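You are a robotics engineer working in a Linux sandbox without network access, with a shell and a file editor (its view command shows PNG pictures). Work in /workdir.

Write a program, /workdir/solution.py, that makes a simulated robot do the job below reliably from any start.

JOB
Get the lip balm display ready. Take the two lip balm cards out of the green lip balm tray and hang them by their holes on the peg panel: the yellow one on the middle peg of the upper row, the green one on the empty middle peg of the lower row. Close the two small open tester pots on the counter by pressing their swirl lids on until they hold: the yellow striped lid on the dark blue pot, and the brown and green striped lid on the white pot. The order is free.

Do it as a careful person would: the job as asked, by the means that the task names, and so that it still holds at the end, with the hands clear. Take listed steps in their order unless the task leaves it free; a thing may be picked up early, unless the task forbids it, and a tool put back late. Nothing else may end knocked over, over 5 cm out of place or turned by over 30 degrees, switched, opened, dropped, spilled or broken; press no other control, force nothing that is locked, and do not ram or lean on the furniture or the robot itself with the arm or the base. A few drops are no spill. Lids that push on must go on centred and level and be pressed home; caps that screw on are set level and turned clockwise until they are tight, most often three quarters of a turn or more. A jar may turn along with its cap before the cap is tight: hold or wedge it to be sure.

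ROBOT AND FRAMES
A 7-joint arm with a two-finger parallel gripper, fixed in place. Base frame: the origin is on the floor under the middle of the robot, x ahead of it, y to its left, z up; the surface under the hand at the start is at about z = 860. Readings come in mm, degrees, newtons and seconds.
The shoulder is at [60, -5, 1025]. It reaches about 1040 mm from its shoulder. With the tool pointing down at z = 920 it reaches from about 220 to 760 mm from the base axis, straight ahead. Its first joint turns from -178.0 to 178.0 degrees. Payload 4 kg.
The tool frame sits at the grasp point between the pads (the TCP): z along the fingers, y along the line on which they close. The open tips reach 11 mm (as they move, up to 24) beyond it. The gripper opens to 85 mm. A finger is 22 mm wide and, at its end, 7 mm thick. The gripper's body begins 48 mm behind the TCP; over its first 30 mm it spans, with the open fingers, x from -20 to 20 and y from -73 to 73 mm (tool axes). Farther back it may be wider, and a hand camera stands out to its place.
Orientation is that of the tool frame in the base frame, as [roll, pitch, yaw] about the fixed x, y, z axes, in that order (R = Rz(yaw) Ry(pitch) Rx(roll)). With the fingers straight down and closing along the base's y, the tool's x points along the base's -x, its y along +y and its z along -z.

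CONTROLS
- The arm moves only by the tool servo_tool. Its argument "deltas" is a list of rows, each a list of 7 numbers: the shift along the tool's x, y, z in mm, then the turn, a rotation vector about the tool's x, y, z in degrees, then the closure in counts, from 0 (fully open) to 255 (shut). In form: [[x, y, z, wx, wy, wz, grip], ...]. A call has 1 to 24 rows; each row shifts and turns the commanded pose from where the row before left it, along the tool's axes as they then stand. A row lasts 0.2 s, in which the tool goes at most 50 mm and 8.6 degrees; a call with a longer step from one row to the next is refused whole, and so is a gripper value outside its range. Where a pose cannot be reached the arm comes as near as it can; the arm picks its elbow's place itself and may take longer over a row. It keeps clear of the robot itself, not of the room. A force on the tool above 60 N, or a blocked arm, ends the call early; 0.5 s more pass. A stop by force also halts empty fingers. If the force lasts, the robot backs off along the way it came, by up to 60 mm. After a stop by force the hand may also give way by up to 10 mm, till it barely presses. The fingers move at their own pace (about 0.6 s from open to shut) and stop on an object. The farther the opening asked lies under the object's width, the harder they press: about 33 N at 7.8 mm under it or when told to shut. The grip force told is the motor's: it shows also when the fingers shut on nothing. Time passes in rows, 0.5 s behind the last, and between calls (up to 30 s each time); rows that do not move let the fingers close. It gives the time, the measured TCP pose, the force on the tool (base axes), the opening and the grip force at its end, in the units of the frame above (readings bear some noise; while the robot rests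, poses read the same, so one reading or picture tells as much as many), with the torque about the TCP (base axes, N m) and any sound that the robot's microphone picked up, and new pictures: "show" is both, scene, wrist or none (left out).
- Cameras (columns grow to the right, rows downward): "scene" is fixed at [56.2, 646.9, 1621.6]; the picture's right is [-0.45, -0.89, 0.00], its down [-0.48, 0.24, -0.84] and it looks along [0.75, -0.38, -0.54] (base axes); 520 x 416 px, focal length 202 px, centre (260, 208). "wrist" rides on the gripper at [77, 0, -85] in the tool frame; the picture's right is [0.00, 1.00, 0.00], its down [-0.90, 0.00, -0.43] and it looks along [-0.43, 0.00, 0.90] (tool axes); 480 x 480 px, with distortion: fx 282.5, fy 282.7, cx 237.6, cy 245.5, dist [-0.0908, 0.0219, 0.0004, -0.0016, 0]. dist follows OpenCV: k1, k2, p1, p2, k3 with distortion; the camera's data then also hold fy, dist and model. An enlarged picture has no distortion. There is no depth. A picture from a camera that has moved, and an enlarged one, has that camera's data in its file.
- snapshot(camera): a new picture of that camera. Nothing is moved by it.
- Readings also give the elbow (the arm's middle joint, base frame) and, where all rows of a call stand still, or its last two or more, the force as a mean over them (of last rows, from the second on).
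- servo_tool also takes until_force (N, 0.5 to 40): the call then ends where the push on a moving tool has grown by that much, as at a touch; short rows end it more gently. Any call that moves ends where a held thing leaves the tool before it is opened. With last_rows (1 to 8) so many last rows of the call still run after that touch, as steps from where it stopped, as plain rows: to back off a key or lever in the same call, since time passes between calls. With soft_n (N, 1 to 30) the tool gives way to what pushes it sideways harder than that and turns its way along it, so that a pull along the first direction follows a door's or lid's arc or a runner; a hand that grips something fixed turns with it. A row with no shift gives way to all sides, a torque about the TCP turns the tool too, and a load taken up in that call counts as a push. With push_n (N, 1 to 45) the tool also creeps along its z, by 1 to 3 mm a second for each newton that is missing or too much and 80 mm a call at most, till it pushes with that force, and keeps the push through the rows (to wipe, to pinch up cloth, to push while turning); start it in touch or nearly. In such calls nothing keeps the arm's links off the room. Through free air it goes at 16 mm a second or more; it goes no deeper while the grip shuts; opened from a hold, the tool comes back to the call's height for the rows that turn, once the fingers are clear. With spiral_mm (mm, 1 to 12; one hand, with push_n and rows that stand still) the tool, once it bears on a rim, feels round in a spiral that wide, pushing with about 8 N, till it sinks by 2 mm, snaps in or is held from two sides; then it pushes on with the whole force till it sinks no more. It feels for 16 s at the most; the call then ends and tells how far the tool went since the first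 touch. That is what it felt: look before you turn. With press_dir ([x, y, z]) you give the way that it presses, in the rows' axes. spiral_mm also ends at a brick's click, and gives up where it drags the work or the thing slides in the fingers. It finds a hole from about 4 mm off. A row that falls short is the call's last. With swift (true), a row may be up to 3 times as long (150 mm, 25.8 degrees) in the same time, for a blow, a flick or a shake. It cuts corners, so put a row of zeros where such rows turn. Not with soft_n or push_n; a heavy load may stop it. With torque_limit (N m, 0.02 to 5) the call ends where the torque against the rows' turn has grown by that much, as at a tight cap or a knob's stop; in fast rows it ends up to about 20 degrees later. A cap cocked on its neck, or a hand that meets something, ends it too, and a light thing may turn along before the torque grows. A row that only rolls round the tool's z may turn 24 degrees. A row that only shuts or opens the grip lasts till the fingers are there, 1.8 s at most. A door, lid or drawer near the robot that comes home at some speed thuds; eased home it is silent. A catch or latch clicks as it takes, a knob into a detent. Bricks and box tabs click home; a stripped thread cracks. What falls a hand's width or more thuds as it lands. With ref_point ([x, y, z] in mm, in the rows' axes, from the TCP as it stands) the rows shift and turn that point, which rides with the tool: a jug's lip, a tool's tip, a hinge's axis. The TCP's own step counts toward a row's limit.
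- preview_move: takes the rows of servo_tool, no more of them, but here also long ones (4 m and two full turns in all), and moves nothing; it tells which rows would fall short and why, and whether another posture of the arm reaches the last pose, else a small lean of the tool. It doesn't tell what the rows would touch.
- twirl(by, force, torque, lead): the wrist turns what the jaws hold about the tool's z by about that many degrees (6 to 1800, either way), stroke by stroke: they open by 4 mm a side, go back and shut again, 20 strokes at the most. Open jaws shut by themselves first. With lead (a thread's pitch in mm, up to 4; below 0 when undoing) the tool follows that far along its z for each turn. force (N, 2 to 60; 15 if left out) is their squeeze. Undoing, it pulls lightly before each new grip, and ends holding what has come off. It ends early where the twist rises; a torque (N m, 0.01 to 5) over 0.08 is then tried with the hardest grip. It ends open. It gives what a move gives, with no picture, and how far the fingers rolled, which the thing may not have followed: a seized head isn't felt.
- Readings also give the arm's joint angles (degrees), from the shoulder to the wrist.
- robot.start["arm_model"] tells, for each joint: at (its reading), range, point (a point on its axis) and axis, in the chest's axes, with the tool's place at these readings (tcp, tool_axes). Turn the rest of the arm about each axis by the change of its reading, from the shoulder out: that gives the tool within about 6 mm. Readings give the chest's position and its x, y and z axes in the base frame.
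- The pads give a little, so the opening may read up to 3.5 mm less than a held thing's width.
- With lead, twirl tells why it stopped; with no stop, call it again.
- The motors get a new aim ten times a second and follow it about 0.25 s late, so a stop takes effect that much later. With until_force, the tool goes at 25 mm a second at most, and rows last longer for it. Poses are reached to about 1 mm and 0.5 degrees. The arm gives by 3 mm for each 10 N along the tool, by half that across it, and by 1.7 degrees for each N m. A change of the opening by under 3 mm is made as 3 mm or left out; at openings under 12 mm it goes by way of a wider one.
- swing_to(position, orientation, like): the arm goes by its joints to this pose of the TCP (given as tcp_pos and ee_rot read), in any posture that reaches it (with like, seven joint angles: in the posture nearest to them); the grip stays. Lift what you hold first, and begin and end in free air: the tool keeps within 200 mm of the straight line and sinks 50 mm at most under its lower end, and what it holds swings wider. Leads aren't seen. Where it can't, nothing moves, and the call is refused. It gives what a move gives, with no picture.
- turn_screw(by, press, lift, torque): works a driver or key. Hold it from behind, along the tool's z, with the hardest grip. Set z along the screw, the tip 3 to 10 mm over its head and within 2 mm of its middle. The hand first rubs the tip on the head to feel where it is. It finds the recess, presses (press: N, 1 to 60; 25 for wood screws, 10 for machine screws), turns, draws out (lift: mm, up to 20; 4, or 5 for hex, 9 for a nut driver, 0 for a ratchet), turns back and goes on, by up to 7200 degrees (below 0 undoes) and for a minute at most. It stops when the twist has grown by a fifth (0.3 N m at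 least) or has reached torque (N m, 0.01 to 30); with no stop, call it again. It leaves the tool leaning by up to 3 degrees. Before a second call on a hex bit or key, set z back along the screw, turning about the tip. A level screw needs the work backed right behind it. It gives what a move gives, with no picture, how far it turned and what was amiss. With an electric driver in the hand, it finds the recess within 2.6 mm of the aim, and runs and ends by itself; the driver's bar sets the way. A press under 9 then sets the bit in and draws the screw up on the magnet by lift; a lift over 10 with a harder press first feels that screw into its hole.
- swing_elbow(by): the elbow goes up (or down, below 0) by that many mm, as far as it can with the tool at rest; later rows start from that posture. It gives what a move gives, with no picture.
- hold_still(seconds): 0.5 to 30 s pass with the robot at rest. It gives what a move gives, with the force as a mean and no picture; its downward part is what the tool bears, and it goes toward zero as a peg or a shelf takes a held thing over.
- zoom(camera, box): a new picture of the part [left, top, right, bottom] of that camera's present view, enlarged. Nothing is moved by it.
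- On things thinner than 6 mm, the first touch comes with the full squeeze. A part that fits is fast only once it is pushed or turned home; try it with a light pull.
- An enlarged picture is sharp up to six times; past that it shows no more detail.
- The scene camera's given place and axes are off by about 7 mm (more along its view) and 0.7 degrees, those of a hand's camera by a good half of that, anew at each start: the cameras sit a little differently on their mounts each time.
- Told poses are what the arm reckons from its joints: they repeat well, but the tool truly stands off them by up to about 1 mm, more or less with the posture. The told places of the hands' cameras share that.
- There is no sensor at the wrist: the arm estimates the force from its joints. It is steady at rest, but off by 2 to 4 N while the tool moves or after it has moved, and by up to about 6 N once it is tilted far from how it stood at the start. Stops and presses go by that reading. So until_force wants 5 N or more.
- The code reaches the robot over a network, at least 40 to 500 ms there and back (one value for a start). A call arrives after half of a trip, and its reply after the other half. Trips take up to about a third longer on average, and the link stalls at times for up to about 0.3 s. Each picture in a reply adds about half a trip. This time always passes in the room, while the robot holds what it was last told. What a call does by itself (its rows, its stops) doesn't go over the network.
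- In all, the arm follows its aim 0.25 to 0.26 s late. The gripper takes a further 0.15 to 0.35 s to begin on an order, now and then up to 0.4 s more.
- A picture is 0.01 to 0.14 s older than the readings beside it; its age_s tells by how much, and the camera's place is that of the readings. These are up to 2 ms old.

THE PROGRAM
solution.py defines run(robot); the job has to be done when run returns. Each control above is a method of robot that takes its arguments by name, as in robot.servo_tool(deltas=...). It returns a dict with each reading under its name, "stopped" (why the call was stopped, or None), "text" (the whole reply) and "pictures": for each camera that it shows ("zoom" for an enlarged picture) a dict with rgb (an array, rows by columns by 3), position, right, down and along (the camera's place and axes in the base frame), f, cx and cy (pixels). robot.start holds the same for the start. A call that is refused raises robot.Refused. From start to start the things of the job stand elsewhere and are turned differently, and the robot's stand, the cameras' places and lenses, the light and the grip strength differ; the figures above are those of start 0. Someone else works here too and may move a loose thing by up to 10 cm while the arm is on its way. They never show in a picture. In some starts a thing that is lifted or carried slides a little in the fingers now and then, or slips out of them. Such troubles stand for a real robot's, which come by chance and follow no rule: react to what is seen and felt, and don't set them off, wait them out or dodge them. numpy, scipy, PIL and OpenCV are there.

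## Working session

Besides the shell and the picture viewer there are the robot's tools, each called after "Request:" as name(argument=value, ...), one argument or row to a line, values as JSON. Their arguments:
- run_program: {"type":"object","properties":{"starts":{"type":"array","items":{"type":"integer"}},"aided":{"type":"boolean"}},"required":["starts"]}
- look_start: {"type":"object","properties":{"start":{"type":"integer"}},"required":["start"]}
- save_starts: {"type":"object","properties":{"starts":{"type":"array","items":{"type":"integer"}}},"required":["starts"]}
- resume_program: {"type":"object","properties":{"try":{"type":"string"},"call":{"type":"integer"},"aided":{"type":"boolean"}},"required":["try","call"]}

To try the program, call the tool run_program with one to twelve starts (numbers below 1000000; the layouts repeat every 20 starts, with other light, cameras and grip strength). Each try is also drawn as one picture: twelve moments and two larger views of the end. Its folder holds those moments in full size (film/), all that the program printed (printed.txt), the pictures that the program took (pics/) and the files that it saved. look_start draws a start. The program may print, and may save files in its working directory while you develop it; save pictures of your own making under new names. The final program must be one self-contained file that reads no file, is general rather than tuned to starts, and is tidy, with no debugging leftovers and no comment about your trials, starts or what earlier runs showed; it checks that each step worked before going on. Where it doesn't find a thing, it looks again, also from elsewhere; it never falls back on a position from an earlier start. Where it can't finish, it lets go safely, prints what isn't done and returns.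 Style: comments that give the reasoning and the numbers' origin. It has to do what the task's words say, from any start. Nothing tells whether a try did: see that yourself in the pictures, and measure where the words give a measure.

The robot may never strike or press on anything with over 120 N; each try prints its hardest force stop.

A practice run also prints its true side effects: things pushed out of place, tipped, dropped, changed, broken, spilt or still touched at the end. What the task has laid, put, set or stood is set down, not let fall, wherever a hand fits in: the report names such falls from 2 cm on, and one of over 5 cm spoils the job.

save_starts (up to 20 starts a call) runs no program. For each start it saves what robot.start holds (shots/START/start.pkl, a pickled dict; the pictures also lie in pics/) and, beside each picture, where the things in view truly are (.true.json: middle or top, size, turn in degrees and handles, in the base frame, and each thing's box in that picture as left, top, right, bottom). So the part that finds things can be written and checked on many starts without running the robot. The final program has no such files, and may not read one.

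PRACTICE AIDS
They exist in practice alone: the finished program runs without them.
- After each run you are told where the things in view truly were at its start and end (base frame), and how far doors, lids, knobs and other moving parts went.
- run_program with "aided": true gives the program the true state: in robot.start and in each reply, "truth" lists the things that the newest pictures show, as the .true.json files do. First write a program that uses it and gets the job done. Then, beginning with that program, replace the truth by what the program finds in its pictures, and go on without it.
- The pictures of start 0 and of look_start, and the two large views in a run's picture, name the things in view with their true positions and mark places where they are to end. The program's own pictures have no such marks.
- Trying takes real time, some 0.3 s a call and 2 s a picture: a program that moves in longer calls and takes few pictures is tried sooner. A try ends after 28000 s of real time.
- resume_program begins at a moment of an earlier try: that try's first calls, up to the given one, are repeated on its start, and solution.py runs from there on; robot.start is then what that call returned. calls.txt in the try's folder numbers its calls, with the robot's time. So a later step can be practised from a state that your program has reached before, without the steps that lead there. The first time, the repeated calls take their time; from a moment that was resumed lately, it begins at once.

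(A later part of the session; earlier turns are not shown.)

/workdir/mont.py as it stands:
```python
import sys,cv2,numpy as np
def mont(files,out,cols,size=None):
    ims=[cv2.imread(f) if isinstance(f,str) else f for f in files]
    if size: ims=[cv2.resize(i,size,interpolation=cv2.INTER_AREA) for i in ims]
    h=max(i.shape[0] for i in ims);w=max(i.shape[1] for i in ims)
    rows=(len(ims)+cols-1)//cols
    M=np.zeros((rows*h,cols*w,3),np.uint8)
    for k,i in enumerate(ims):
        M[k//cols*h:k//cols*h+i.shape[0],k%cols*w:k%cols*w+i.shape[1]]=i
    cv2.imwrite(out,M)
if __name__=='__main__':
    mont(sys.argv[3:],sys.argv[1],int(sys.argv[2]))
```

```bash
cd /workdir && cat src/c_round.py src/d_card.py
```

```text
# ---------------------------------------------------------------- lids and pots

Round = namedtuple("Round", "name is_lid")
YELLOW_LID = Round("yellow lid", True)
GREEN_LID = Round("brown and green lid", True)
BLUE_POT = Round("dark blue pot", False)
WHITE_POT = Round("white pot", False)


def spot_round_things(view):
    """For each lid and pot, the places in a wide picture that look like it, with scores."""
    spacing = 2.0
    points, rgb, shown = plan(view, COUNTER + 10, spacing)
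    rgb = cv2.GaussianBlur(rgb, (0, 0), 0.6)

    def ring(radius):
        shifts = arc(np.zeros(3), radius / spacing, spacing=45)[:, 0, :2]
        return np.array([cv2.warpAffine(rgb, np.array([[1, 0, x], [0, 1, y]]), rgb.shape[:2])
                         for x, y in shifts])

    # They stand on bare counter, whose shade varies; colours count relative to it.
    ground = np.median(ring(29), 0) + 0.01
    core, band, wall, rim, shadow, around = (ring(radius) / ground for radius in (6, 9.5, 13, 15.5, 19, 29))
    body = (core + band + wall) / 3
    light = np.minimum(brightness(core), brightness(around))
    spoilt = (tint(around) + np.maximum(0.6 - brightness(around), 0)
              + 2 * np.maximum(tint(ground) - 0.12, 0) + 2 * np.maximum(0.5 - brightness(ground), 0))
    scores = {
        YELLOW_LID: yellowness(body) - spoilt,
        GREEN_LID: np.maximum(greenness(body), 0) + 0.2 * (1 - brightness(body)) - spoilt
        - 0.3 * np.abs(brightness(core) - brightness(band)),
        BLUE_POT: light - np.minimum(brightness(wall), brightness(rim)) - tint(core) - spoilt,
        WHITE_POT: np.minimum(light, brightness(wall) + 0.05) - brightness(shadow) - 0.2 * (tint(body) + spoilt),
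    }
    spots = {}
    for kind, by_direction in scores.items():
        # Two of the eight directions may be spoilt by a neighbour or by the counter's edge.
        score = np.where(shown, np.sort(by_direction, 0)[2:5].mean(0), -1)
        spots[kind] = [(float(score[index]), points[index] - 10 * UP) for index in peaks(score, 0.02, 15)[:8]]
    return spots


# Their frames stand on the counter, x towards the camera, which sees the near half of
# each ring. A lid is widest 2.3 mm over its rim. A pot's rings are its foot, its
# shoulder, its neck and the balm in it.
LID_EDGES = arc([0, 0, 2.3], 16.1, -100, 100, 5)
POT_WALL = np.concatenate([arc([0, 0, 0.3], 15.9, -80, 80, 5), arc([0, 0, 8.0], 15.9, -100, 100, 5)])
POT_EDGES = np.concatenate([POT_WALL, arc([0, 0, 12.1], 12.5), arc([0, 0, 12.3], 11.0)])


def fit_round(view, edges, place, reach):
    """Where a lid or pot stands within reach of a place, and its share of matched edges."""
    pose = upright(place, heading(view.camera.p - place))
    for far, spacing in ((reach, 0.8), (1.2, 0.3)):
        offsets = grid(span(far, spacing), span(far, spacing), [0])
        pose = slide_outline([view], edges, pose, offsets, 0.15, 0.6 * spacing)
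    pose, support = fit_outline([view], edges, pose, [2, 2, 0, 0, 0, 0], (1.0, 0.6), 0.04)
    return pose.p, support


def identify_round(view, place):
    """Which lid or pot stands there, by its stripes and the colours of flank and middle."""
    pose = upright(place, heading(view.camera.p - place))
    flank = view.colours(pose.at(arc([0, 0, 7], 14.5, -80, 80)[:, 0])).mean(0)
    middle = view.colours(pose.at(grid(span(5, 1), span(5, 1), [15]))).mean(0)
    cone = view.colours(pose.at([arc([0, 0, 27 - 1.5 * radius], radius)[:, 0] for radius in range(4, 14)]))
    # From ring to ring a swirl changes by about 0.3, a stain, coin or key by under 0.1.
    striped = np.median(np.linalg.norm(np.diff(cone, axis=0), axis=-1).mean(0)) > 0.15
    if striped and yellowness(flank) > 0.1:
        return YELLOW_LID
    if striped and greenness(middle) > 0.04:
        return GREEN_LID
    if brightness(middle) > 0.65 and yellowness(flank) < 0.1:
        return WHITE_POT if brightness(flank) > 0.7 * brightness(middle) else BLUE_POT
    return None


# A lid that has fallen over rests on its swirl, its axis 130 degrees from upright and
# the middle of its underside 19.7 mm high. That pose's frame has x towards the lid's tip.
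TIPPED = Pose(np.array([0, 0, 19.7]), turn("y", 130))
TIPPED_LID = Pattern(
    lambda rgb: tint(rgb) + np.maximum(0.55 - brightness(rgb), 0), 0.25,
    TIPPED.at(np.concatenate([arc([0, 0, height], radius, spacing=spacing)[:, 0] for height, radius, spacing in
                              ((0.5, 7, 45), (2.3, 15, 10), (8, 12.5, 20), (14, 8.5, 30), (20, 4.5, 45))])),
    TIPPED.at(arc([0, 0, 2.3], 19, 60, 300)[:, 0]))


# ---------------------------------------------------------------- cards and pegs

# A card's frame: origin in the middle of its printed face, x towards the slot, z out
# of the face. The card measures 125 by 90 mm, its slot 8.3 by 27.4 mm.
SLOT = np.array([48.6, 0.0, 0.0])
SLOT_EDGES = mirrored(line([52.75, 1, 0], [52.75, 9, 0], 2), line([44.45, 1, 0], [44.45, 9, 0], 2),
                      arc([48.6, 9.55, 0], 4.15, 0, 180, 30))
CARD_EDGES = np.concatenate([SLOT_EDGES, mirrored(line([-5, 45, 0], [58, 45, 0], 3),
                                                  line([62.5, 1.5, 0], [62.5, 41, 0], 3))])
# The fingers hide the foot of a held card.
WHOLE_CARD = np.concatenate([CARD_EDGES, mirrored(line([-58, 45, 0], [-9, 45, 0], 4),
                                                  line([-62.5, 2, 0], [-62.5, 41, 0], 4))])


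def front_pattern(hue):
    """The card's colour along its rim, but not outside, in the slot or on the foot band."""
    inside = mirrored(line([-40, 41, 0], [58, 41, 0], 7), line([58, 3, 0], [58, 35, 0], 6),
                      line([48, 19, 0], [48, 33, 0], 6), line([0, 33, 0], [24, 33, 0], 8))
    outside = mirrored(line([-40, 49, 0], [62, 49, 0], 7), line([66.5, 3, 0], [66.5, 42, 0], 6),
                       line([48.6, 1, 0], [48.6, 10, 0], 1.5), line([-55, 20, 0], [-55, 41, 0], 7))
    return Pattern(hue, 0.15, inside[:, 0], outside[:, 0])


Card = namedtuple("Card", "name front drop")
YELLOW_CARD = Card("yellow card", front_pattern(yellowness), 0.0)
GREEN_CARD = Card("green card", front_pattern(greenness), 180.0)

# The panel's frame: origin at the tip of the upper middle peg, x into the panel.
# The green header, 700 by 100 mm, stands 136 mm behind that tip and 75 mm over it.
TIP_HEIGHT = 1367.4
HEADER = Pattern(
    greenness, 0.15,
    mirrored(line([136, 10, 84], [136, 330, 84], 40), line([136, 10, 166], [136, 330, 166], 40),
             line([136, 338, 85], [136, 338, 165], 10))[:, 0],
    mirrored(line([136, 10, 62], [136, 330, 62], 40), line([136, 10, 190], [136, 330, 190], 40),
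             line([136, 365, 85], [136, 365, 165], 10))[:, 0])
HEADER_EDGES = mirrored(line([136, 10, 75], [136, 340, 75], 20), line([136, 10, 175], [136, 340, 175], 20),
                        line([136, 350, 80], [136, 350, 170], 5))

# A peg is a 4 mm rod whose last 13 mm are bent up by 35 degrees. The frame of its tip
# has z out of the end face and x upwards, just like a card that is ready to go on.
BEND = 35.0
TIP = Pose(np.zeros(3), turn("y", BEND - 90))
TIP_EDGES = np.concatenate([arc(np.zeros(3), 1.92, spacing=15),
                            line([1.9, 0, -3], [1.9, 0, -8], 2), line([-1.9, 0, -3], [-1.9, 0, -11], 2),
                            mirrored(line(*TIP.inverse().at([[15, 1.9, -7.4], [51, 1.9, -7.4]]), 4))])


def find_panel(view):
    """The panel's pose, from its header, and the share of the header that matches."""
    blobs, _ = ndimage.label(greenness(view.rgb) > 0.12)
    largest = 1 + np.argmax(np.bincount(blobs.ravel(), minlength=2)[1:])
    if np.sum(blobs == largest) < 1000:
        return None, 0.0
    ray = view.rays([ndimage.center_of_mass(blobs == largest)[::-1]])[0]
    middle = view.camera.p + ray * (TIP_HEIGHT + 125 - view.camera.p[2]) / min(ray[2], -0.1)
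    pose = upright([*middle[:2], TIP_HEIGHT], heading(view.tool.R[:, 2])) * upright([-136, 0, 0])
    pose, score = HEADER.match([view], pose, [50, 100, 0, 0, 0, 20], rounds=30)
    return fit_outline([view], HEADER_EDGES, pose, [20, 20, 0, 0, 0, 3], (25, 12, 6, 3), 0.15)[0], score


def find_tip(views, guess):
    """The place of a peg's tip, from enlarged pictures, and its share of matched edges.

    The guess is the panel's frame at the tip. The camera's aim is off by up to a degree,
    so each picture is fitted by itself and the lines of sight are then crossed.
    """
    def refine(rough):
        nearby = grid(span(1.5, 0.25), span(1.5, 0.25), [0]) @ rough.R.T
        weight, moment, supports = np.zeros((3, 3)), np.zeros(3), []
        for view in views:
            pose = slide_outline([view], TIP_EDGES, rough, nearby, 0.08, 0.25)
            pose, support = fit_outline([view], TIP_EDGES, pose, [1, 1, 0, 0, 0, 1], (0.7, 0.6), 0.04)
            sight = (pose.p - view.camera.p) / length(pose.p - view.camera.p)
            sideways = np.eye(3) - np.outer(sight, sight)
            weight, moment = weight + sideways, moment + sideways @ pose.p
            supports.append(support)
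        return np.linalg.solve(weight, moment), float(np.mean(supports))

    steps = span(16, 1.5), span(22, 0.75), span(7, 1)
    offsets = (grid(*steps) @ guess.R.T).reshape(*map(len, steps), 3)
    scores = edge_scores(views, TIP_EDGES, guess * TIP, offsets.reshape(-1, 3), 0.08, 0.7)
    return max((refine((guess * TIP).shifted(offsets[index]))
                for index in peaks(scores.reshape(offsets.shape[:3]), 0, 3)[:8]), key=lambda fit: fit[1])
```

```bash
cd /workdir && cat src/e_arm.py src/f_station.py
```

```text
# ---------------------------------------------------------------- the arm

class Failed(Exception):
    """A step did not work out; the text says why."""


class Slipped(Failed):
    """The held thing has left the fingers."""


# From the arm model: the shoulder's place and the lengths of upper arm, forearm and hand.
SHOULDER = np.array([60.0, 0.0, 1025.0])
UPPER_ARM, FOREARM, HAND = 420.8, 314.4, 309.5


def bearing(point):
    return heading(point - SHOULDER)


def joints_for(pose):
    """Joint angles with the elbow up, or None where the arm cannot take that pose."""
    wrist = pose.at([0, 0, -HAND]) - SHOULDER
    reach = length(wrist)
    # The elbow joint's stops, at 2 and 145 degrees, with a margin.
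    if not 252 < reach < 728:
        return None
    lean = np.degrees(np.arctan2(length(wrist[:2]), wrist[2]))
    upper, fore = (np.degrees(np.arccos((a * a + reach * reach - b * b) / (2 * a * reach)))
                   for a, b in ((UPPER_ARM, FOREARM), (FOREARM, UPPER_ARM)))
    hand = (turn("z", heading(wrist)) @ turn("y", lean + fore)).T @ pose.R @ turn("z", 180)
    roll, bend, spin = -heading(hand[:, 2]), angle_between(hand[:, 2], UP), heading(-hand[2])
    joints = np.array([heading(wrist), lean - upper, 0, upper + fore, roll, bend, spin])
    return joints if bend < 114 and abs(spin) < 172 else None


def hand_boxes(opening):
    """Boxes around the hand, as lowest and highest corners in the tool's axes.

    From the tips back: pads, finger backs, links, knuckles, wrist and camera. Each box
    runs on behind the wrist, so that they also hold the way in.
    """
    half, tips = opening / 2, np.interp(opening, [32, 52, 85], [23.5, 20.5, 11])
    high = np.array([[11, half + 8, tips], [14, half + 16, tips - 22], [20, half + 30, tips - 42],
                     [20, 60 + 0.15 * opening, -48], [45, 45, -78], [100, 35, -70]])
    low = np.c_[-high[:, :2], np.full(len(high), -HAND)]
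    low[-1, 0] = 0
    return low, high


def around_base(angle, radius, height, pitch=0.0):
    """A pose of the hand that faces away from the shoulder."""
    return Pose(upright([*SHOULDER[:2], 0], angle).at([radius, 0, height]), hand_axes(angle, pitch))


def arc_between(start, goal, spacing=80):
    """Poses on a way round the base; the wrist turns through its middle, not its stop."""
    def polar(pose):
        angle = bearing(pose.p)
        spin = Rotation.from_matrix(hand_axes(angle).T @ pose.R).as_rotvec(degrees=True)
        return np.r_[angle, length((pose.p - SHOULDER)[:2]), pose.p[2], spin]

    first, last = polar(start), polar(goal)
    count = 1 + int(max(length(goal.p - start.p) / spacing, length(last[3:] - first[3:]) / 45))
    return [around_base(*mix[:3]).changed(np.r_[0, 0, 0, mix[3:]])
            for mix in np.linspace(first, last, count + 1)[1:]]


class Arm:
    """Moves to poses in the base frame and takes pictures with the hand's camera."""

    def __init__(self, robot):
        self.robot, self.reply = robot, robot.start
        # Rows add up on the commanded pose, not on the measured one, so it is kept here.
        self.aim = self.pose
        self.closure, self.holding = 0, False
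        self.picture = robot.start["pictures"]["wrist"]
        self.mount = self.pose.inverse() * View(self.picture).camera
        self.mount_error, self.white = ORIGIN, 200.0

    @property
    def pose(self):
        return tool_pose(self.reply)

    @property
    def heard(self):
        return self.reply.get("heard") or ""

    def check_hold(self):
        if self.holding and (self.reply["gripper_force"] < 1.5 or self.reply["grip_width"] < 15
                             or "left the tool" in (self.reply["stopped"] or "")):
            self.holding = False
            raise Slipped("it slipped out of the fingers")

    def move(self, *goals, pace=45.0, touch=None):
        """Go straight from goal to goal, pace mm to a row. False if a touch ended it."""
        poses = [self.aim]
        for goal in goals:
            start, step = poses[-1], poses[-1].step_to(goal)
            count = 1 + int(max(length(step[:3]) / pace, length(step[3:]) / min(pace / 2, 8.0)))
            poses += [start.changed(step * k / count) for k in range(1, count + 1)]
        while len(poses) > 1:
            part, poses = poses[:25], poses[24:]
            rows = [[*map(float, a.step_to(b)), self.closure] for a, b in zip(part, part[1:])]
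            self.reply = self.robot.servo_tool(deltas=rows, **({"until_force": touch} if touch else {}))
            self.aim, stopped = part[-1], self.reply["stopped"]
            if stopped and touch and "left the tool" not in stopped:
                # The command stays on its line, as far along as the tool has come.
                way = (part[-1].p - part[-2].p) / length(part[-1].p - part[-2].p)
                self.aim = self.aim.shifted(way * ((self.pose.p - self.aim.p) @ way))
            elif stopped or length(self.pose.p - self.aim.p) > 30:
                self.aim = self.pose
                self.check_hold()
                raise Failed(f"the arm did not get through ({stopped or 'out of reach'})")
            self.check_hold()
            if stopped:
                return False
        return True

    def travel(self, goal, height=COUNTER + 130):
        """Go to a pose above all that stands on the counter; the returns bin is 85 mm high."""
        start, end = (pose.shifted(UP * max(0.0, height - pose.p[2])) for pose in (self.aim, goal))
        self.move(start, *arc_between(start, end), goal)

    def swing(self, goal):
        """Go by the joints, which also puts the elbow back up. For high poses only."""
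        with warnings.catch_warnings(action="ignore"):
            angles = Rotation.from_matrix(goal.R).as_euler("xyz", degrees=True)
        try:
            self.reply = self.robot.swing_to(position=goal.p.tolist(), orientation=angles.tolist(),
                                             like=joints_for(goal).tolist())
            self.aim = self.pose if self.reply["stopped"] else goal
        except self.robot.Refused:
            self.travel(goal)

    def grip(self, closure):
        self.closure = closure
        self.reply = self.robot.servo_tool(deltas=[[0, 0, 0, 0, 0, 0, closure]])
        self.check_hold()

    def let_go(self, closure):
        self.holding = False
        self.grip(closure)

    def view(self, picture):
        return View(picture, self.mount, self.mount_error, self.white, self.reply["grip_width"])

    def snapshot(self):
        return self.robot.snapshot(camera="wrist")["pictures"]["wrist"]

    def look(self):
        return self.view(self.snapshot())

    def zoom(self, point, size):
        """An enlarged picture, about size mm wide, around a point."""
        whole = self.view(self.picture)
        whole.camera = self.pose * self.mount * self.mount_error
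        # An 80 pixel box is enlarged six times; a smaller one shows no more.
        half = int(np.clip(size / 2 * whole.focal[0] / max(whole.local(point)[2], 50.0), 40, 200))
        u, v = np.clip(whole.pixels(point), half, np.array(whole.rgb.shape[1::-1]) - half).astype(int).tolist()
        reply = self.robot.zoom(camera="wrist", box=[u - half, v - half, u + half, v + half])
        return self.view(reply["pictures"]["zoom"])


# ---------------------------------------------------------------- the work place

def block(x, y, z, spacing=20):
    """Points that fill a box, given by its three ranges."""
    return grid(*(np.linspace(low, high, 1 + int(np.ceil((high - low) / spacing))) for low, high in (x, y, z)))


def rim(depth, width, front, back):
    """The upper edge of an open box, with the heights of its front and back walls."""
    x, y = depth / 2, width / 2
    return mirrored(line([-x, 3, front], [-x, y, front], 6), line([-x, y, front], [x, y, back], 6),
                    line([x, 3, back], [x, y, back], 6))


# Measured from pictures, in the panel's frame brought down to the counter: the price checker,
# its display, the shelves at the counter's left end, the pegs with their cards, the back wall.
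FURNITURE = np.concatenate([
    block((-372, -60), (-447, -228), (30, 50)), block((-125, -50), (-450, -230), (180, 320)),
    block((-330, 136), (395, 395), (0, 700)), block((-15, -15), (-280, 280), (195, 520)),
    block((-15, 136), (-280, 280), (195, 195)), block((136, 136), (-350, 395), (0, 195))])
TRAY_RIM, BIN_RIM = rim(150, 320, 25, 60), rim(200, 170, 85, 85)


class Station:
    """What is known of the counter and the things on it, and the looking that tells it."""

    def __init__(self, arm):
        self.arm = arm
        pictures = []
        arm.let_go(0)
        for angle in (-35, 10, 55):
            arm.swing(around_base(angle, 385, 1220, 22))
            pictures.append(arm.snapshot())
        arm.mount_error, arm.white = find_mount_error(pictures, arm.mount), find_white(pictures)
        self.views, self.surveys = [arm.view(picture) for picture in pictures], 0
        self.panel = self.find_panel()
        self.counter = self.panel.shifted((COUNTER - TIP_HEIGHT) * UP)
        self.find_walls()
        self.places = {kind: place for kind in (YELLOW_LID, GREEN_LID, BLUE_POT, WHITE_POT)
                       for place in self.spots(kind, self.views)[:1]}

    def find_panel(self):
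        """Look over the top of the panel, first in the direction of the cards."""
        spots = [spot for view in self.views for spot in GREEN_CARD.front.search(view, COUNTER + 4)]
        ahead = bearing(max(spots, key=lambda spot: spot[0])[1].p) - 15 if spots else 0.0
        for aside in (0, -25, 25, -50):
            self.arm.swing(around_base(ahead + aside, 500, 1600, 76))
            panel, score = find_panel(self.arm.look())
            if score > 0.6:
                self.arm.travel(panel * Pose(np.array([-240.0, 0, 220]), hand_axes(0, 72)))
                panel, score = find_panel(self.arm.look())
                if score > 0.85:
                    return panel
        raise Failed("the peg panel was not found")

    def find_walls(self):
        """Add the walls of the tray and of the returns bin to the furniture."""
        self.solids = self.counter.at(FURNITURE)
        for edges, offsets in ((TRAY_RIM, block((-480, -120), (-30, 220), (0, 0), 6)),
                               (BIN_RIM, block((-250, 40), (-170, 50), (0, 0), 6))):
            pose = slide_outline(self.views, edges[::3], self.counter, offsets @ self.counter.R.T, 0.4, 4.0)
            pose, support = fit_outline(self.views, edges, pose, [5, 5, 0, 0, 0, 3], (8, 4), 0.1)
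            print(" walls", pose.p, heading(pose.R[:, 0]), support)
            walls = [pose.at(edges[:, 0] * [1, 1, share]) for share in (1, 0.7, 0.4)]
            self.solids = np.concatenate([self.solids, *walls])

    # -- room

    def within(self, place):
        """Whether a place is on the counter, left of the price checker or in front of it."""
        x, y, _ = self.counter.inverse().at(place)
        return -635 < x < 136 and y < 365 and y > (-500 if x < -380 else -225)

    def obstacles(self, but=()):
        rounds = [place + arc([0, 0, height], 16, spacing=45)[:, 0] for kind, place in self.places.items()
                  if kind not in but for height in ((13, 37) if kind.is_lid else (13,))]
        return np.concatenate([self.solids, *rounds])

    def clearance(self, pose, opening, but=()):
        """How much room the hand has at a pose: under 0 where it collides or cannot get."""
        if joints_for(pose) is None:
            return -np.inf
        low, high = hand_boxes(opening)
        points = pose.inverse().at(self.obstacles(but))[:, None]
        lowest = np.minimum(low * pose.R[2], high * pose.R[2]).sum(1) + pose.p[2] - COUNTER
        return min(np.maximum(low - points, points - high).max(-1).min(), lowest[1:].min())

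    def free_places(self, near, radius, but=()):
        """Places with that much bare counter around them, the nearest first."""
        places = self.counter.at(block((radius - 615, -100), (-400, 350 - radius), (0, 0), 40))
        obstacles = self.obstacles(but)
        obstacles = obstacles[obstacles[:, 2] < COUNTER + 100, :2]
        free = [place for place in places if np.linalg.norm(obstacles - place[:2], axis=1).min() > radius]
        return sorted(free, key=lambda place: length(place - near))

    # -- looking

    def look_at(self, place, offset=(0, 0, 260)):
        """A picture of a place from an offset (outwards, left, up), or from as near as is safe."""
        camera = upright(np.r_[place[:2], COUNTER], bearing(place)).at(offset)
        inwards = self.counter.at([-400, 40, offset[2]]) - camera
        for share in np.arange(0, 1, 0.08):
            eye = upright(camera + share * inwards, bearing(camera + share * inwards))
            ahead, _, up = eye.inverse().at(place)
            # The camera looks 25 degrees farther down than the fingers point.
            for pitch in np.degrees(np.arctan2(ahead, -up)) + np.array([28, 13, 0, 40]):
                axes = hand_axes(bearing(eye.p), pitch)
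                pose = Pose(eye.p - axes @ self.arm.mount.p, axes)
                if self.clearance(pose, 85) > 20:
                    self.arm.travel(pose)
                    return self.arm.look()
        raise Failed("there was no room to look for it")

    def survey(self):
        """New pictures of the whole work place, each time from elsewhere."""
        self.surveys += 1
        offset = (0, (0, 80, -80)[self.surveys % 3], 340)
        self.arm.let_go(0)
        self.views = [self.look_at(self.counter.at([x, y, 0]), offset)
                      for x, y in ((-100, -60), (-100, 180), (-480, 170), (-480, -170))]

    def spots(self, kind, views):
        """Places that look like a lid or pot of that kind, the likeliest first."""
        found = [spot for view in views for spot in spot_round_things(view)[kind] if self.within(spot[1])]
        return [place for _, place in sorted(found, key=lambda spot: -spot[0])]
```

```bash
cd /workdir && cat src/g_job.py
```

```text
# ---------------------------------------------------------------- the job

class Station:
    """What is known of the counter, and the looking around that tells it."""

    def __init__(self, arm):
        self.arm = arm
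        self.surveys, self.views, self.obstacles = 0, [], None

    def survey(self):
        """Three pictures that cover the counter; each survey is taken from other places."""
        arm, pictures = self.arm, []
        aside, radius = ((0, 385), (-15, 520), (15, 330))[self.surveys % 3]
        arm.let_go(0)
        if self.surveys:
            arm.travel(around_base(bearing(arm.aim.p), radius, 1220, 22))
        for angle in (-35, 10, 55):
            arm.swing(around_base(angle + aside, radius, 1220, 22))
            pictures.append(arm.snapshot())
        if not self.surveys:
            arm.mount_error, arm.white = find_mount_error(pictures, arm.mount), find_white(pictures)
        self.views = [arm.view(picture) for picture in pictures]
        if not self.surveys:
            self.obstacles = map_obstacles(self.views)
        self.surveys += 1

    def look_down(self, place, ahead=0.0, distance=260.0):
        """A picture from above a place, with the camera that far ahead of it."""
        yaw = bearing(place)
        camera = upright(place, yaw).at([ahead, 0, distance])
        for pitch in (25, 10, 0, -10, 40):
            axes = hand_axes(yaw, pitch)
            pose = Pose(camera - axes @ self.arm.mount.p, axes)
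            if joints_for(pose) is not None:
                self.arm.travel(pose)
                return self.arm.look()
        raise Failed("a place that it had to look at is out of reach")


class CardHanger:
    """Takes a card by its blister and threads it on its peg."""

    # The blister is 50 mm wide where the fingers take it, 35 mm below the card's middle.
    # Closed on it, their tips are 21.5 mm beyond the TCP and stay 2 mm over the card.
    GRASP = Pose(np.array([-35.0, 0.0, 23.5]), hand_axes(0))
    OPEN, SHUT = 70, 131

    def __init__(self, station):
        self.station, self.arm = station, station.arm
        self.panel, self.pegs = None, {}

    def hang(self, card):
        if card not in self.pegs:
            self.pegs[card] = self.find_peg(card)
        peg = self.pegs[card]
        self.thread(card, peg, self.pick(card, self.find(card)))
        if not self.hangs(card, peg):
            raise Failed("it does not hang on its peg")

    # -- finding

    def find_panel(self):
        """Look over the top of the panel, first in the direction of the cards."""
        spots = [spot for view in self.station.views for spot in GREEN_CARD.front.search(view, COUNTER + 4)]
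        ahead = bearing(max(spots, key=lambda spot: spot[0])[1].p) - 15 if spots else 0.0
        for aside in (0, -25, 25, -50):
            self.arm.swing(around_base(ahead + aside, 500, 1600, 76))
            panel, score = find_panel(self.arm.look())
            if score > 0.6:
                self.arm.travel(panel * Pose(np.array([-240.0, 0, 220]), hand_axes(0, 72)))
                panel, score = find_panel(self.arm.look())
                if score > 0.85:
                    return panel
        raise Failed("the peg panel was not found")

    def find_peg(self, card):
        """The panel's frame at the tip of the card's peg.

        The tip is seen from where the slot will be, so that the errors of arm and camera
        are the same for both and cancel.
        """
        self.panel = self.panel or self.find_panel()
        guess = self.panel.shifted(-card.drop * UP)
        for sides in ((-35, 0, 35), (45, 15, -25)):
            views = []
            for side in sides:
                pose = guess * TIP * upright([0, side, 10]) * upright(-SLOT) * self.GRASP
                self.arm.move(pose) if views else self.arm.travel(pose)
                views.append(self.arm.zoom(guess.p, 60))
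            tip, support = find_tip(views, guess)
            print(" peg", tip, support)
            if support > 0.5:
                return Pose(tip, guess.R)
        self.panel = None
        raise Failed("its peg was not found")

    def measure(self, card, views, pose, spread):
        """A card's pose near a guess, or None if it is not there."""
        fitted, support = fit_outline(views, CARD_EDGES, pose, [3, 3, 5, 6, 6, 3], (4, 2, 1))
        if support < 0.9:
            pose = card.front.match(views, pose, spread)[0]
            fitted, support = max((fitted, support), fit_outline(views, CARD_EDGES, pose, [3, 3, 5, 6, 6, 3], (4, 2, 1)),
                                  key=lambda fit: fit[1])
        print(" card", fitted.p, fitted.R[:, 0], fitted.R[:, 2], round(support, 2))
        return fitted if support > 0.6 else None

    def find(self, card):
        for again in range(3):
            if again:
                self.station.survey()
            spots = [spot for view in self.station.views for spot in card.front.search(view, COUNTER + 4)]
            for score, rough in sorted(spots, key=lambda spot: -spot[0])[:2]:
                if score > 0.55:
                    view = self.station.look_down(rough.p)
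                    for score, pose in card.front.search(view, COUNTER + 4)[:1]:
                        pose = self.measure(card, [view], pose, [4, 4, 6, 8, 8, 5])
                        if pose and score > 0.5:
                            return pose
        raise Failed("it was not found")

    # -- handling

    def pick(self, card, pose):
        """Take the card; returns its pose in the tool's frame."""
        arm = self.arm
        arm.let_go(self.OPEN)
        # Someone may move the card meanwhile, so it is looked at again on the way down.
        arm.travel(pose * upright([0, 0, 55]) * self.GRASP)
        for height in (4, 0):
            pose = self.measure(card, [arm.look()], pose, [2, 2, 2, 2, 2, 2])
            if not pose or not arm.move(pose * upright([0, 0, height]) * self.GRASP, pace=15, touch=8):
                raise Failed("it was not where it had been seen")
        arm.grip(self.SHUT)
        arm.holding = True
        self.tighten()
        return arm.pose.inverse() * pose

    def tighten(self):
        """Keep a firm hold. 9 counts add up to 12 N, and the blister cracks at about 24 N."""
        self.arm.check_hold()
        while self.arm.reply["gripper_force"] < 9 and self.arm.closure < 160:
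            self.arm.grip(self.arm.closure + 9)

    def thread(self, card, peg, held):
        arm = self.arm

        def slot_at(ahead, down, pitch=90 - BEND):
            return peg * Pose(np.array([ahead, 0, -down]), turn("y", -pitch)) * upright(-SLOT) * held.inverse()

        def on_tip(depth):
            return slot_at(depth * np.cos(np.radians(BEND)), depth * np.sin(np.radians(BEND)))

        def slot_seen():
            """The slot's place in the tip's frame. The card may have slid in the fingers."""
            nonlocal held
            self.tighten()
            pose = self.measure(card, [arm.look()], arm.pose * held, [3, 3, 2, 4, 4, 4])
            if not pose:
                raise Failed("it was not seen in the fingers")
            held = arm.pose.inverse() * pose
            print(" slot", (peg * TIP).inverse().at(pose.at(SLOT)), held.p)
            return (peg * TIP).inverse().at(pose.at(SLOT))

        arm.move(arm.aim.shifted(80 * UP), on_tip(-50), on_tip(-14))
        for _ in range(4):
            slot_seen()
            # What the arm lacks of its aim now, it will still lack 2 cm farther on.
            lag = arm.aim.p - arm.pose.p
            arm.move(on_tip(-7).shifted(lag), on_tip(7).shifted(lag), pace=7)
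            # A tip that misses the slot holds the card back. The slot leaves the rod
            # 2 mm above and below, and 11 mm to each side.
            above, aside, before = slot_seen()
            if before < -3.5 and abs(above) < 3 and abs(aside) < 11:
                break
            arm.move(on_tip(-14), pace=10)
        else:
            del self.pegs[card]
            raise Failed("its hole did not go over the peg")
        arm.move(on_tip(13).shifted(lag), slot_at(40, 7.4, 65).shifted(lag), pace=7)
        arm.let_go(60)

    def hangs(self, card, peg):
        """Draw back and see whether the rod runs through the card's slot."""
        self.arm.move(self.arm.aim.changed([0, 0, -70, 0, 0, 0]), pace=25)
        hanging = peg * Pose(np.array([40, 0, -9.5]), turn("y", -90)) * upright(-SLOT)
        for _ in range(3):
            pose = self.measure(card, [self.arm.look()], hanging, [3, 5, 12, 6, 12, 5])
            if pose:
                ahead, aside, up = peg.inverse().at(pose.at(SLOT))
                print(" hangs", ahead, aside, up)
                if 5 < ahead < 90 and abs(aside) < 14 and abs(up + 9.5) < 7:
                    return True
            self.arm.move(self.arm.aim.shifted(peg.R @ [-15, 0, 10]))
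        return False


class PotCloser:
    """Takes a lid by its rim and presses it on its pot."""

    OPEN = 100
    # Heights of the lid's rim over the counter: carried, on the pot's neck, and home.
    CARRIED, ON_NECK, HOME = 18.0, 13.0, 9.4

    def __init__(self, station):
        self.station, self.arm = station, station.arm
        self.places = {}

    def close(self, lid, pot):
        self.arm.let_go(self.OPEN)
        self.locate(pot)
        self.locate(lid)
        at_lid, at_pot = self.choose_grasps(lid, pot)
        held = self.pick(lid, at_lid)
        start = self.arm.aim
        self.carry(at_pot.shifted(self.CARRIED * UP), lid, pot)
        try:
            self.enter(pot, held)
        except Failed:
            self.arm.move(self.arm.aim.shifted(6 * UP))
            self.carry(start, lid, pot)
            self.set_down()
            raise
        if not FORCE_TOP:
            self.press(held)
        if FORCE_TOP or not self.holds(pot, held):
            self.press_from_above(pot, held)
            if not self.holds(pot, held):
                self.set_down()
                raise Failed("the lid does not hold")
        self.set_down()
        del self.places[lid]

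    # -- finding

    def spots(self, kind, views):
        found = [spot for view in views for spot in spot_round_things(view)[kind]]
        return [place for score, place in sorted(found, key=lambda spot: -spot[0]) if score > 0.03]

    def locate(self, kind):
        """Look closely at the likeliest places, and survey anew if it is at none of them."""
        for again in range(3):
            if again:
                self.station.survey()
            places = [self.places.pop(kind)] if kind in self.places else []
            places += self.spots(kind, self.station.views)[:4]
            while places:
                centre = places[0]
                places = [place for place in places if length(place - centre) > 40]
                for place in self.spots(kind, [self.station.look_down(centre, 40, 240)])[:2]:
                    view = self.arm.zoom(place, 70)
                    place, support = fit_round(view, LID_EDGES if kind.is_lid else POT_EDGES, place, 12)
                    print(" round", kind.name, place, round(support, 2), getattr(identify_round(view, place), "name", None))
                    if support > 0.6 and identify_round(view, place) is kind:
                        self.places[kind] = place
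                        return
        raise Failed(f"the {kind.name} was not found")

    def room(self, points, *but):
        """How near points come to the tray, the counter's edge, or other lids and pots."""
        gaps = [self.station.obstacles.query(points[:, :2])[0].min()]
        gaps += [np.linalg.norm((points - place)[:, :2], axis=1).min() - 16
                 for kind, place in self.places.items() if kind not in but]
        return min(gaps)

    def choose_grasps(self, lid, pot):
        """Tool poses at both, turned to where the fingers have room.

        Near the base the hand has to lean back. It leans alike at both, so the lid stays level.
        """
        fingers = grid([-11, 11], [-42, -28, 28, 42], [0])
        for lean in (0, 6, 12, 18):
            grasps = []
            for kind in (lid, pot):
                place, options = self.places[kind], []
                for aside in range(-90, 91, 15):
                    yaw = bearing(place) + aside
                    axes = hand_axes(yaw, -lean)
                    # Closed on a lid the finger tips are 23.5 mm beyond the TCP.
                    pose = Pose(place + 2.7 * UP - axes @ [0, 0, 23.5], axes)
                    if all(joints_for(pose.shifted(up * UP)) is not None for up in (0, 100)):
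                        room = self.room(upright(place, yaw).at(fingers), kind)
                        options.append((min(room, 15) - abs(aside) / 60, pose))
                grasps += [max(options, key=lambda option: option[0])[1]] if options else []
            if len(grasps) == 2:
                return grasps
        raise Failed("the lid or the pot is out of reach")

    # -- handling

    def pick(self, lid, grasp):
        """Take the lid; returns its pose in the tool's frame."""
        arm, place = self.arm, self.places[lid]
        arm.let_go(self.OPEN)
        arm.travel(grasp.shifted(45 * UP))
        # Someone may move the lid meanwhile, so it is looked at before each step.
        for step in ("down", "shut"):
            seen, support = fit_round(arm.zoom(place + 10 * UP, 50), LID_EDGES, place, 4)
            print(" lid", seen, round(support, 2))
            if support < 0.55 or step == "down" and not arm.move(grasp.shifted(seen - place), pace=10, touch=8):
                raise Failed("the lid was not where it had been seen")
        arm.grip(255)
        arm.holding = True
        arm.check_hold()
        seen, support = fit_round(arm.zoom(seen + 10 * UP, 50), LID_EDGES, seen, 5)
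        print(" gripped", seen, round(support, 2))
        held = arm.pose.inverse() * upright(seen, heading(arm.pose.R[:, 0]))
        arm.move(arm.aim.shifted(self.CARRIED * UP), pace=10)
        return held

    def carry(self, goal, lid, pot):
        """Keep low, where a lid that slips is unharmed, unless something is in the way."""
        start = self.arm.aim
        sideways = np.cross(UP, goal.p - start.p) / length(goal.p - start.p)
        half = start.changed(start.step_to(goal) / 2)
        for aside in (0, 40, -40, 80, -80):
            via = half.shifted(aside * sideways)
            way = np.r_[np.linspace(start.p, via.p, 30), np.linspace(via.p, goal.p, 30)]
            way = way[np.minimum(*(np.linalg.norm(way - end.p, axis=1) for end in (start, goal))) > 15]
            if joints_for(via) is not None and (not len(way) or self.room(way, lid, pot) > 32):
                self.arm.move(via, goal, pace=30)
                return
        self.arm.travel(goal, goal.p[2] + 50)

    def rim_height(self, held):
        return self.arm.pose.at(held.p)[2] - COUNTER

    def enter(self, pot, held):
        """Set the lid over the pot's neck, which takes it only within 0.7 mm of the middle.

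        Camera and arm are together about that far off, so light taps feel for the place.
        The height of a tap tells whether the lid went in; a miss rules out its spot.
        """
        arm = self.arm
        errors = grid(span(2.4, 0.2), span(2.4, 0.2), [0])
        odds = np.exp(-0.5 * (errors ** 2).sum(1) / 0.7 ** 2)
        for _ in range(20):
            expected = arm.pose.at(held.p)
            view = arm.zoom(expected, 50)
            rim, rim_support = fit_round(view, LID_EDGES, expected, 3)
            place, support = fit_round(view, POT_WALL, self.places[pot], 2)
            if support < 0.7:
                place, support = fit_round(view, POT_WALL, self.places[pot], 8)
            print(" enter", rim - expected, round(rim_support, 2), place, round(support, 2))
            if support < 0.55:
                raise Failed("the pot was not where it had been seen")
            if rim_support < 0.4 or length(rim - expected) > 1.3:
                raise Failed("the lid slid in the fingers")
            self.places[pot] = place
            centred = arm.pose.p + place + (self.ON_NECK + 2.5) * UP - rim
            goal = centred + errors[np.argmax(odds)]
            # The joints stick by up to 0.6 mm, so it is the measured pose that is steered.
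            for _ in range(3):
                over = arm.aim.shifted(goal - arm.pose.p)
                arm.move(over.shifted(3 * UP), over, pace=6)
                if length((goal - arm.pose.p)[:2]) < 0.5:
                    break
            tried = (arm.pose.p - centred) * [1, 1, 0]
            arm.move(arm.aim.shifted((self.HOME - 4 - self.rim_height(held)) * UP), pace=1.5, touch=5)
            print(" tap", round(self.rim_height(held), 1), errors[np.argmax(odds)], tried)
            if self.rim_height(held) < self.ON_NECK - 1.2:
                return
            odds *= 1 - 0.85 * np.exp(-(np.linalg.norm(errors - tried, axis=1) / 0.7) ** 4)
        raise Failed("the lid did not go over the pot's neck")

    def push(self, sunk):
        """Push down in steps of about 7 N till it snaps, gives way, or bears 48 N."""
        arm, rest = self.arm, self.arm.aim
        for _ in range(10):
            arm.move(arm.aim.shifted(-3.5 * UP), pace=2)
            if arm.heard or arm.reply["ft_force"][2] > 46 or arm.pose.p[2] < rest.p[2] - sunk:
                break
        arm.move(rest, pace=10)

    def press(self, held):
        self.push(5.0)

    def press_from_above(self, pot, held):
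        """Where the lid slides in the grip, the shut finger tips press on its top instead."""
        arm = self.arm
        grasp = arm.aim.shifted((self.HOME - self.rim_height(held)) * UP)
        arm.let_go(self.OPEN)
        # The lid is 27 mm high.
        arm.move(grasp.shifted(34 * UP), pace=15)
        arm.grip(255)
        arm.move(grasp.shifted(18 * UP), pace=3, touch=5)
        self.push(5.0)
        arm.move(grasp.shifted(34 * UP), pace=15)
        arm.grip(self.OPEN)
        arm.move(grasp, pace=10, touch=8)
        arm.grip(255)
        arm.holding = True

    def holds(self, pot, held):
        """A light pull: a lid that holds takes its pot along."""
        arm, before = self.arm, self.arm.pose
        place = np.r_[before.at(held.p)[:2], COUNTER]
        arm.move(arm.aim.shifted(12 * UP), pace=6)
        view = arm.zoom(place + 15 * UP, 50)
        left, lifted = (fit_round(view, POT_WALL, at, 1.5)[1] for at in (place, place + arm.pose.p - before.p))
        print(" holds", left, lifted)
        arm.move(arm.aim.shifted(-12 * UP), pace=6)
        return lifted > max(left, 0.4)

    def set_down(self):
        self.arm.move(self.arm.aim.shifted(-(self.CARRIED + 5) * UP), pace=4, touch=5)
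        self.arm.let_go(self.OPEN)
        self.arm.move(self.arm.aim.shifted(60 * UP), pace=20)


def run(robot):
    arm = Arm(robot)
    station = Station(arm)
    station.survey()
    hanger, closer = CardHanger(station), PotCloser(station)
    steps = [("hang the yellow card", hanger.hang, (YELLOW_CARD,)),
             ("hang the green card", hanger.hang, (GREEN_CARD,)),
             ("close the dark blue pot", closer.close, (YELLOW_LID, BLUE_POT)),
             ("close the white pot", closer.close, (GREEN_LID, WHITE_POT))]
    for name, step, things in steps:
        for attempt in range(4):
            try:
                step(*things)
                print("done:", name)
                break
            except Dropped:
                print("dropped:", name)
                arm.let_go(60)
                arm.look()
                arm.move(arm.aim.changed([0, 0, -60, 0, 0, 0]))
                station.survey()
            except Failed as failure:
                print("failed:", name, failure)
                arm.let_go(arm.closure)
    arm.travel(around_base(0, 400, 1200, 22))
```

```bash
cd /workdir && cat dev_tail.py t_common.py show.py t12.py
```

```text
# ======== development harness (not part of the final program)
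import sys, pickle, traceback, time
np.set_printoptions(precision=1, suppress=True, linewidth=200)
class Spy:
    def __init__(s, robot):
        s.r = robot; s.start = robot.start; s.Refused = robot.Refused; s.n = 0; s.arm = robot.start; s.T = {}; s.see(robot.start); s.hook = None
    def see(s, r):
        for t in r.get('truth', []):
            c = t.get('centre', t.get('top'))
            if t['name'].endswith('lip balm') and c[2] > 1000: continue
            s.T[t['name']] = t
    def __getattr__(s, name):
        def call(**k):
            if s.hook: k = s.hook(name, k) or k
            r = getattr(s.r, name)(**k); s.n += 1; s.see(r)
            who = [f.name for f in traceback.extract_stack()[:-1] if f.name not in ('move', 'look', 'zoom', 'snapshot', 'grip', 'let_go', 'travel', 'swing', '<listcomp>', '<genexpr>')][-1]
            if 'tcp_pos' in r:
                s.arm = r
                print(f"  {s.n} {who} {name[:5]} t{r['time_s']} p{r['tcp_pos']} r{r['ee_rot']} F{r['ft_force']} w{r['grip_width']} g{r['gripper_force']} q{np.round(r['joint angles']).astype(int).tolist()}", (r['stopped'] or '')[:70], 'HEARD ' + r['heard'] if r.get('heard') else '', 'SHORT' if 'short' in r['text'] else '')
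            if r.get('pictures'):
                d = dict(r); d['arm'] = {k: s.arm[k] for k in ('tcp_pos', 'ee_rot', 'grip_width', 'joint angles')}
                pickle.dump(d, open('%03d_%s.pkl' % (s.n, who), 'wb')); print(f'  {s.n} {who} {name}')
            return r
        return call
_run = run
def run(robot):
    global SPY
    out = open('log.txt', 'w', buffering=1); sys.stdout = out; SPY = Spy(robot)
    if 'inject' in globals(): inject(SPY)
    try: _run(SPY)
    except Exception: traceback.print_exc(file=out)
    finally: sys.stdout = sys.__stdout__; out.close()
    print(''.join([l for l in open('log.txt') if not l.startswith(' ')][-8:])[-400:], 'calls', SPY.n, 't', SPY.arm['time_s'])
import glob,pickle,os,re
for f in sorted(glob.glob('src/[a-f]_*.py')): exec(compile(open(f).read(),f,'exec'))
np.set_printoptions(precision=2,suppress=True,linewidth=200)
from mont import mont
def pick(run,pat):
    return [f for f in sorted(glob.glob(f'runs/{run}/*.pkl'),key=lambda f:int(re.match(r'\d*',os.path.basename(f))[0] or 0)) if re.search(pat,os.path.basename(f))]
def load(f):
    r=pickle.load(open(f,'rb')); return r,list(r['pictures'].values())[-1]
RUNS=[os.path.basename(r) for r in sorted(glob.glob('runs/020_*'))]+['015_start%d'%i for i in (1,2,8,18)]
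def mount_of(run):
    ms=[]
    for f in pick(run,'cardgrip|lidgrip|cardpre|lidpre|cardhover|lidhover|fingers' if run<'021' else '.'):
        r,c=load(f); ms.append(tool_pose(r['arm']).inverse()*Pose(np.array(c['position']),np.column_stack([c['right'],c['down'],c['along']])))
    return Pose(np.median([m.p for m in ms],0),Rotation.from_matrix([m.R for m in ms]).mean().as_matrix())
def truth(r,name,low=True):
    return [t for t in r['truth'] if t['name']==name and (t.get('centre',t.get('top'))[2]<1000 or not low)]
def draw(v,*pts,gain=200,size=None):
    im=np.clip(v.rgb*gain,0,255).astype(np.uint8)[:,:,::-1].copy(); k=1
    if size: k=size/im.shape[0]; im=cv2.resize(im,None,fx=k,fy=k,interpolation=cv2.INTER_CUBIC if k>1 else cv2.INTER_AREA)
    for P,col in zip(pts,((0,0,255),(255,0,0),(0,255,255),(255,0,255))):
        P=np.array(P); P=P[:,0] if P.ndim==3 else P
        for u,w in (v.pixels(P)+.5)*k-.5: cv2.circle(im,(int(round(u*4)),int(round(w*4))),5,col,-1,cv2.LINE_AA,2)
    return im
_c={}
def cal(run):
    if run not in _c:
        m=mount_of(run); pics=[load(f)[1] for f in pick(run,'survey|_run')[:3]]
        w=find_white(pics) if 'find_white' in globals() else 200.
        _c[run]=(m,find_mount_error(pics,m),w)
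    return _c[run]
def V(run,f):
    r,c=load(f); return r,View(c,*cal(run),r['arm']['grip_width'])
import sys
exec(open('t_common.py').read())
# usage: show.py cols size run:regex[:slice] ...
ims=[]
for a in sys.argv[3:]:
    run,pat,*sl=a.split(':',2)
    fs=pick(run,pat)
    if sl: fs=eval('fs[%s]'%sl[0]); fs=[fs] if isinstance(fs,str) else fs
    for f in fs:
        im=load(f)[1]['rgb'][...,::-1].copy(); cv2.putText(im,run[9:]+' '+os.path.basename(f)[:-4],(4,470),0,.7,(0,0,255),2); ims.append(im)
mont(ims,'v/a.png',int(sys.argv[1]),(int(sys.argv[2]),)*2)
exec(open('t_common.py').read())
import time
N={YELLOW_LID:'lemon swirl lid',GREEN_LID:'mint swirl lid',BLUE_POT:'lemon lip balm tester',WHITE_POT:'mint lip balm tester'}
for run in sorted(map(os.path.basename,glob.glob('runs/02[78]_*')+glob.glob('runs/020_*'))):
    rv=[V(run,f) for f in pick(run,'survey')[:3]]; T={t['name']:t for r,v in rv for t in r['truth'] if not(t['name'].endswith('lip balm') and t['centre'][2]>1000)}
    pg=T['upper middle peg']; st=Station.__new__(Station); st.views=[v for r,v in rv]
    st.counter=upright([*pg['top'][:2],COUNTER],pg['yaw']+90)*upright([-68,0,0])
    out=[]; S=[spot_round_things(v) for v in st.views]
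    for k,n in N.items():
        c=[(s,length((p-T[n]['centre'])[:2])<15) for sp in S for s,p in sp[k] if st.within(p)]
        out.append('%.2f/%.2f'%(max([s for s,ok in c if ok],default=0),max([s for s,ok in c if not ok],default=0)))
    import io,contextlib; b=io.StringIO(); t=time.time()
    with contextlib.redirect_stdout(b): st.find_walls()
    w=[[float(x) for x in re.findall(r'-?\d+\.?\d*(?:e-?\d+)?',l)] for l in b.getvalue().splitlines()]
    print(run[:3],run[9:],*out,[(round(length(np.array(a[:2])-T[n]['centre'][:2]),1),round(a[4],1)) for a,n in zip(w,('lip balm tray','returns bin'))],round(time.time()-t,1))
```

```bash
cd /workdir && sed -i "s/\[(round(length(np.array(a\[:2\])-T\[n\]\['centre'\]\[:2\]),1),round(a\[4\],1)) for a,n in zip(w,('lip balm tray','returns bin'))\]/[(round(length(np.array(a[:2])-T[n]['centre'][:2]),1) if n in T else None,round(a[4],1)) for a,n in zip(w,('lip balm tray','returns bin'))]/" t12.py && timeout 550 python t12.py
```

```text
020 20 0.21/0.31 0.16/0.17 0.58/0.10 0.08/0.04 [(3.5, 0.6), (14.3, 0.6)] 0.0
020 24 0.13/0.33 0.19/0.21 0.49/0.09 0.07/0.09 [(5.6, 0.5), (None, 0.2)] 0.0
020 25 0.17/0.23 0.19/0.21 0.42/0.06 0.08/0.06 [(2.4, 0.6), (None, 0.3)] 0.0
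020 27 0.12/0.19 0.19/0.19 0.43/0.07 0.08/0.00 [(5.2, 0.4), (None, 0.5)] 0.0
020 29 0.14/0.20 0.18/0.13 0.49/0.08 0.09/0.00 [(3.1, 0.6), (6.4, 0.5)] 0.0
020 3 0.19/0.22 0.17/0.23 0.44/0.11 0.07/0.02 [(2.9, 0.3), (None, 0.5)] 0.0
020 30 0.16/0.23 0.18/0.15 0.31/0.09 0.08/0.00 [(5.1, 0.6), (6.1, 0.5)] 0.0
020 31 0.18/0.28 0.17/0.18 0.44/0.04 0.06/0.04 [(0.2, 0.5), (None, 0.3)] 0.0
020 32 0.17/0.19 0.17/0.16 0.55/0.08 0.10/0.04 [(4.0, 0.7), (5.8, 0.5)] 0.0
020 6 0.15/0.34 0.17/0.22 0.41/0.08 0.06/0.03 [(3.2, 0.6), (None, 0.6)] 0.0
027 100 0.15/0.32 0.20/0.19 0.52/0.09 0.09/0.00 [(2.0, 0.6), (13.3, 0.5)] 0.0
027 101 0.16/0.20 0.17/0.17 0.46/0.07 0.07/0.00 [(3.6, 0.5), (5.9, 0.5)] 0.0
027 102 0.19/0.15 0.18/0.19 0.57/0.07 0.11/0.00 [(2.9, 0.7), (None, 0.3)] 0.0
027 103 0.16/0.27 0.21/0.24 0.44/0.08 0.10/0.05 [(2.9, 0.2), (None, 0.6)] 0.0
027 104 0.13/0.26 0.19/0.20 0.39/0.05 0.09/0.00 [(3.8, 0.4), (None, 0.3)] 0.0
027 105 0.20/0.30 0.18/0.20 0.56/0.08 0.10/0.07 [(3.6, 0.5), (None, 0.3)] 0.0
027 106 0.17/0.32 0.19/0.19 0.45/0.07 0.07/0.04 [(0.8, 0.5), (None, 0.4)] 0.0
027 107 0.13/0.18 0.17/0.25 0.45/0.06 0.08/0.04 [(2.6, 0.4), (None, 0.5)] 0.0
028 24 0.13/0.33 0.18/0.21 0.51/0.07 0.09/0.06 [(5.5, 0.5), (None, 0.3)] 0.0
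028 27 0.12/0.19 0.18/0.19 0.41/0.06 0.08/0.02 [(5.0, 0.4), (None, 0.5)] 0.0
028 3 0.19/0.23 0.17/0.21 0.37/0.08 0.07/0.05 [(2.6, 0.3), (None, 0.6)] 0.0
028 32 0.18/0.23 0.18/0.17 0.58/0.08 0.10/0.03 [(3.7, 0.7), (5.4, 0.5)] 0.0
028 6 0.17/0.30 0.18/0.20 0.43/0.09 0.06/0.04 [(3.1, 0.6), (None, 0.6)] 0.0
028 8 0.23/0.30 0.20/0.17 0.48/0.08 0.08/0.02 [(3.1, 0.6), (None, 0.7)] 0.0
```

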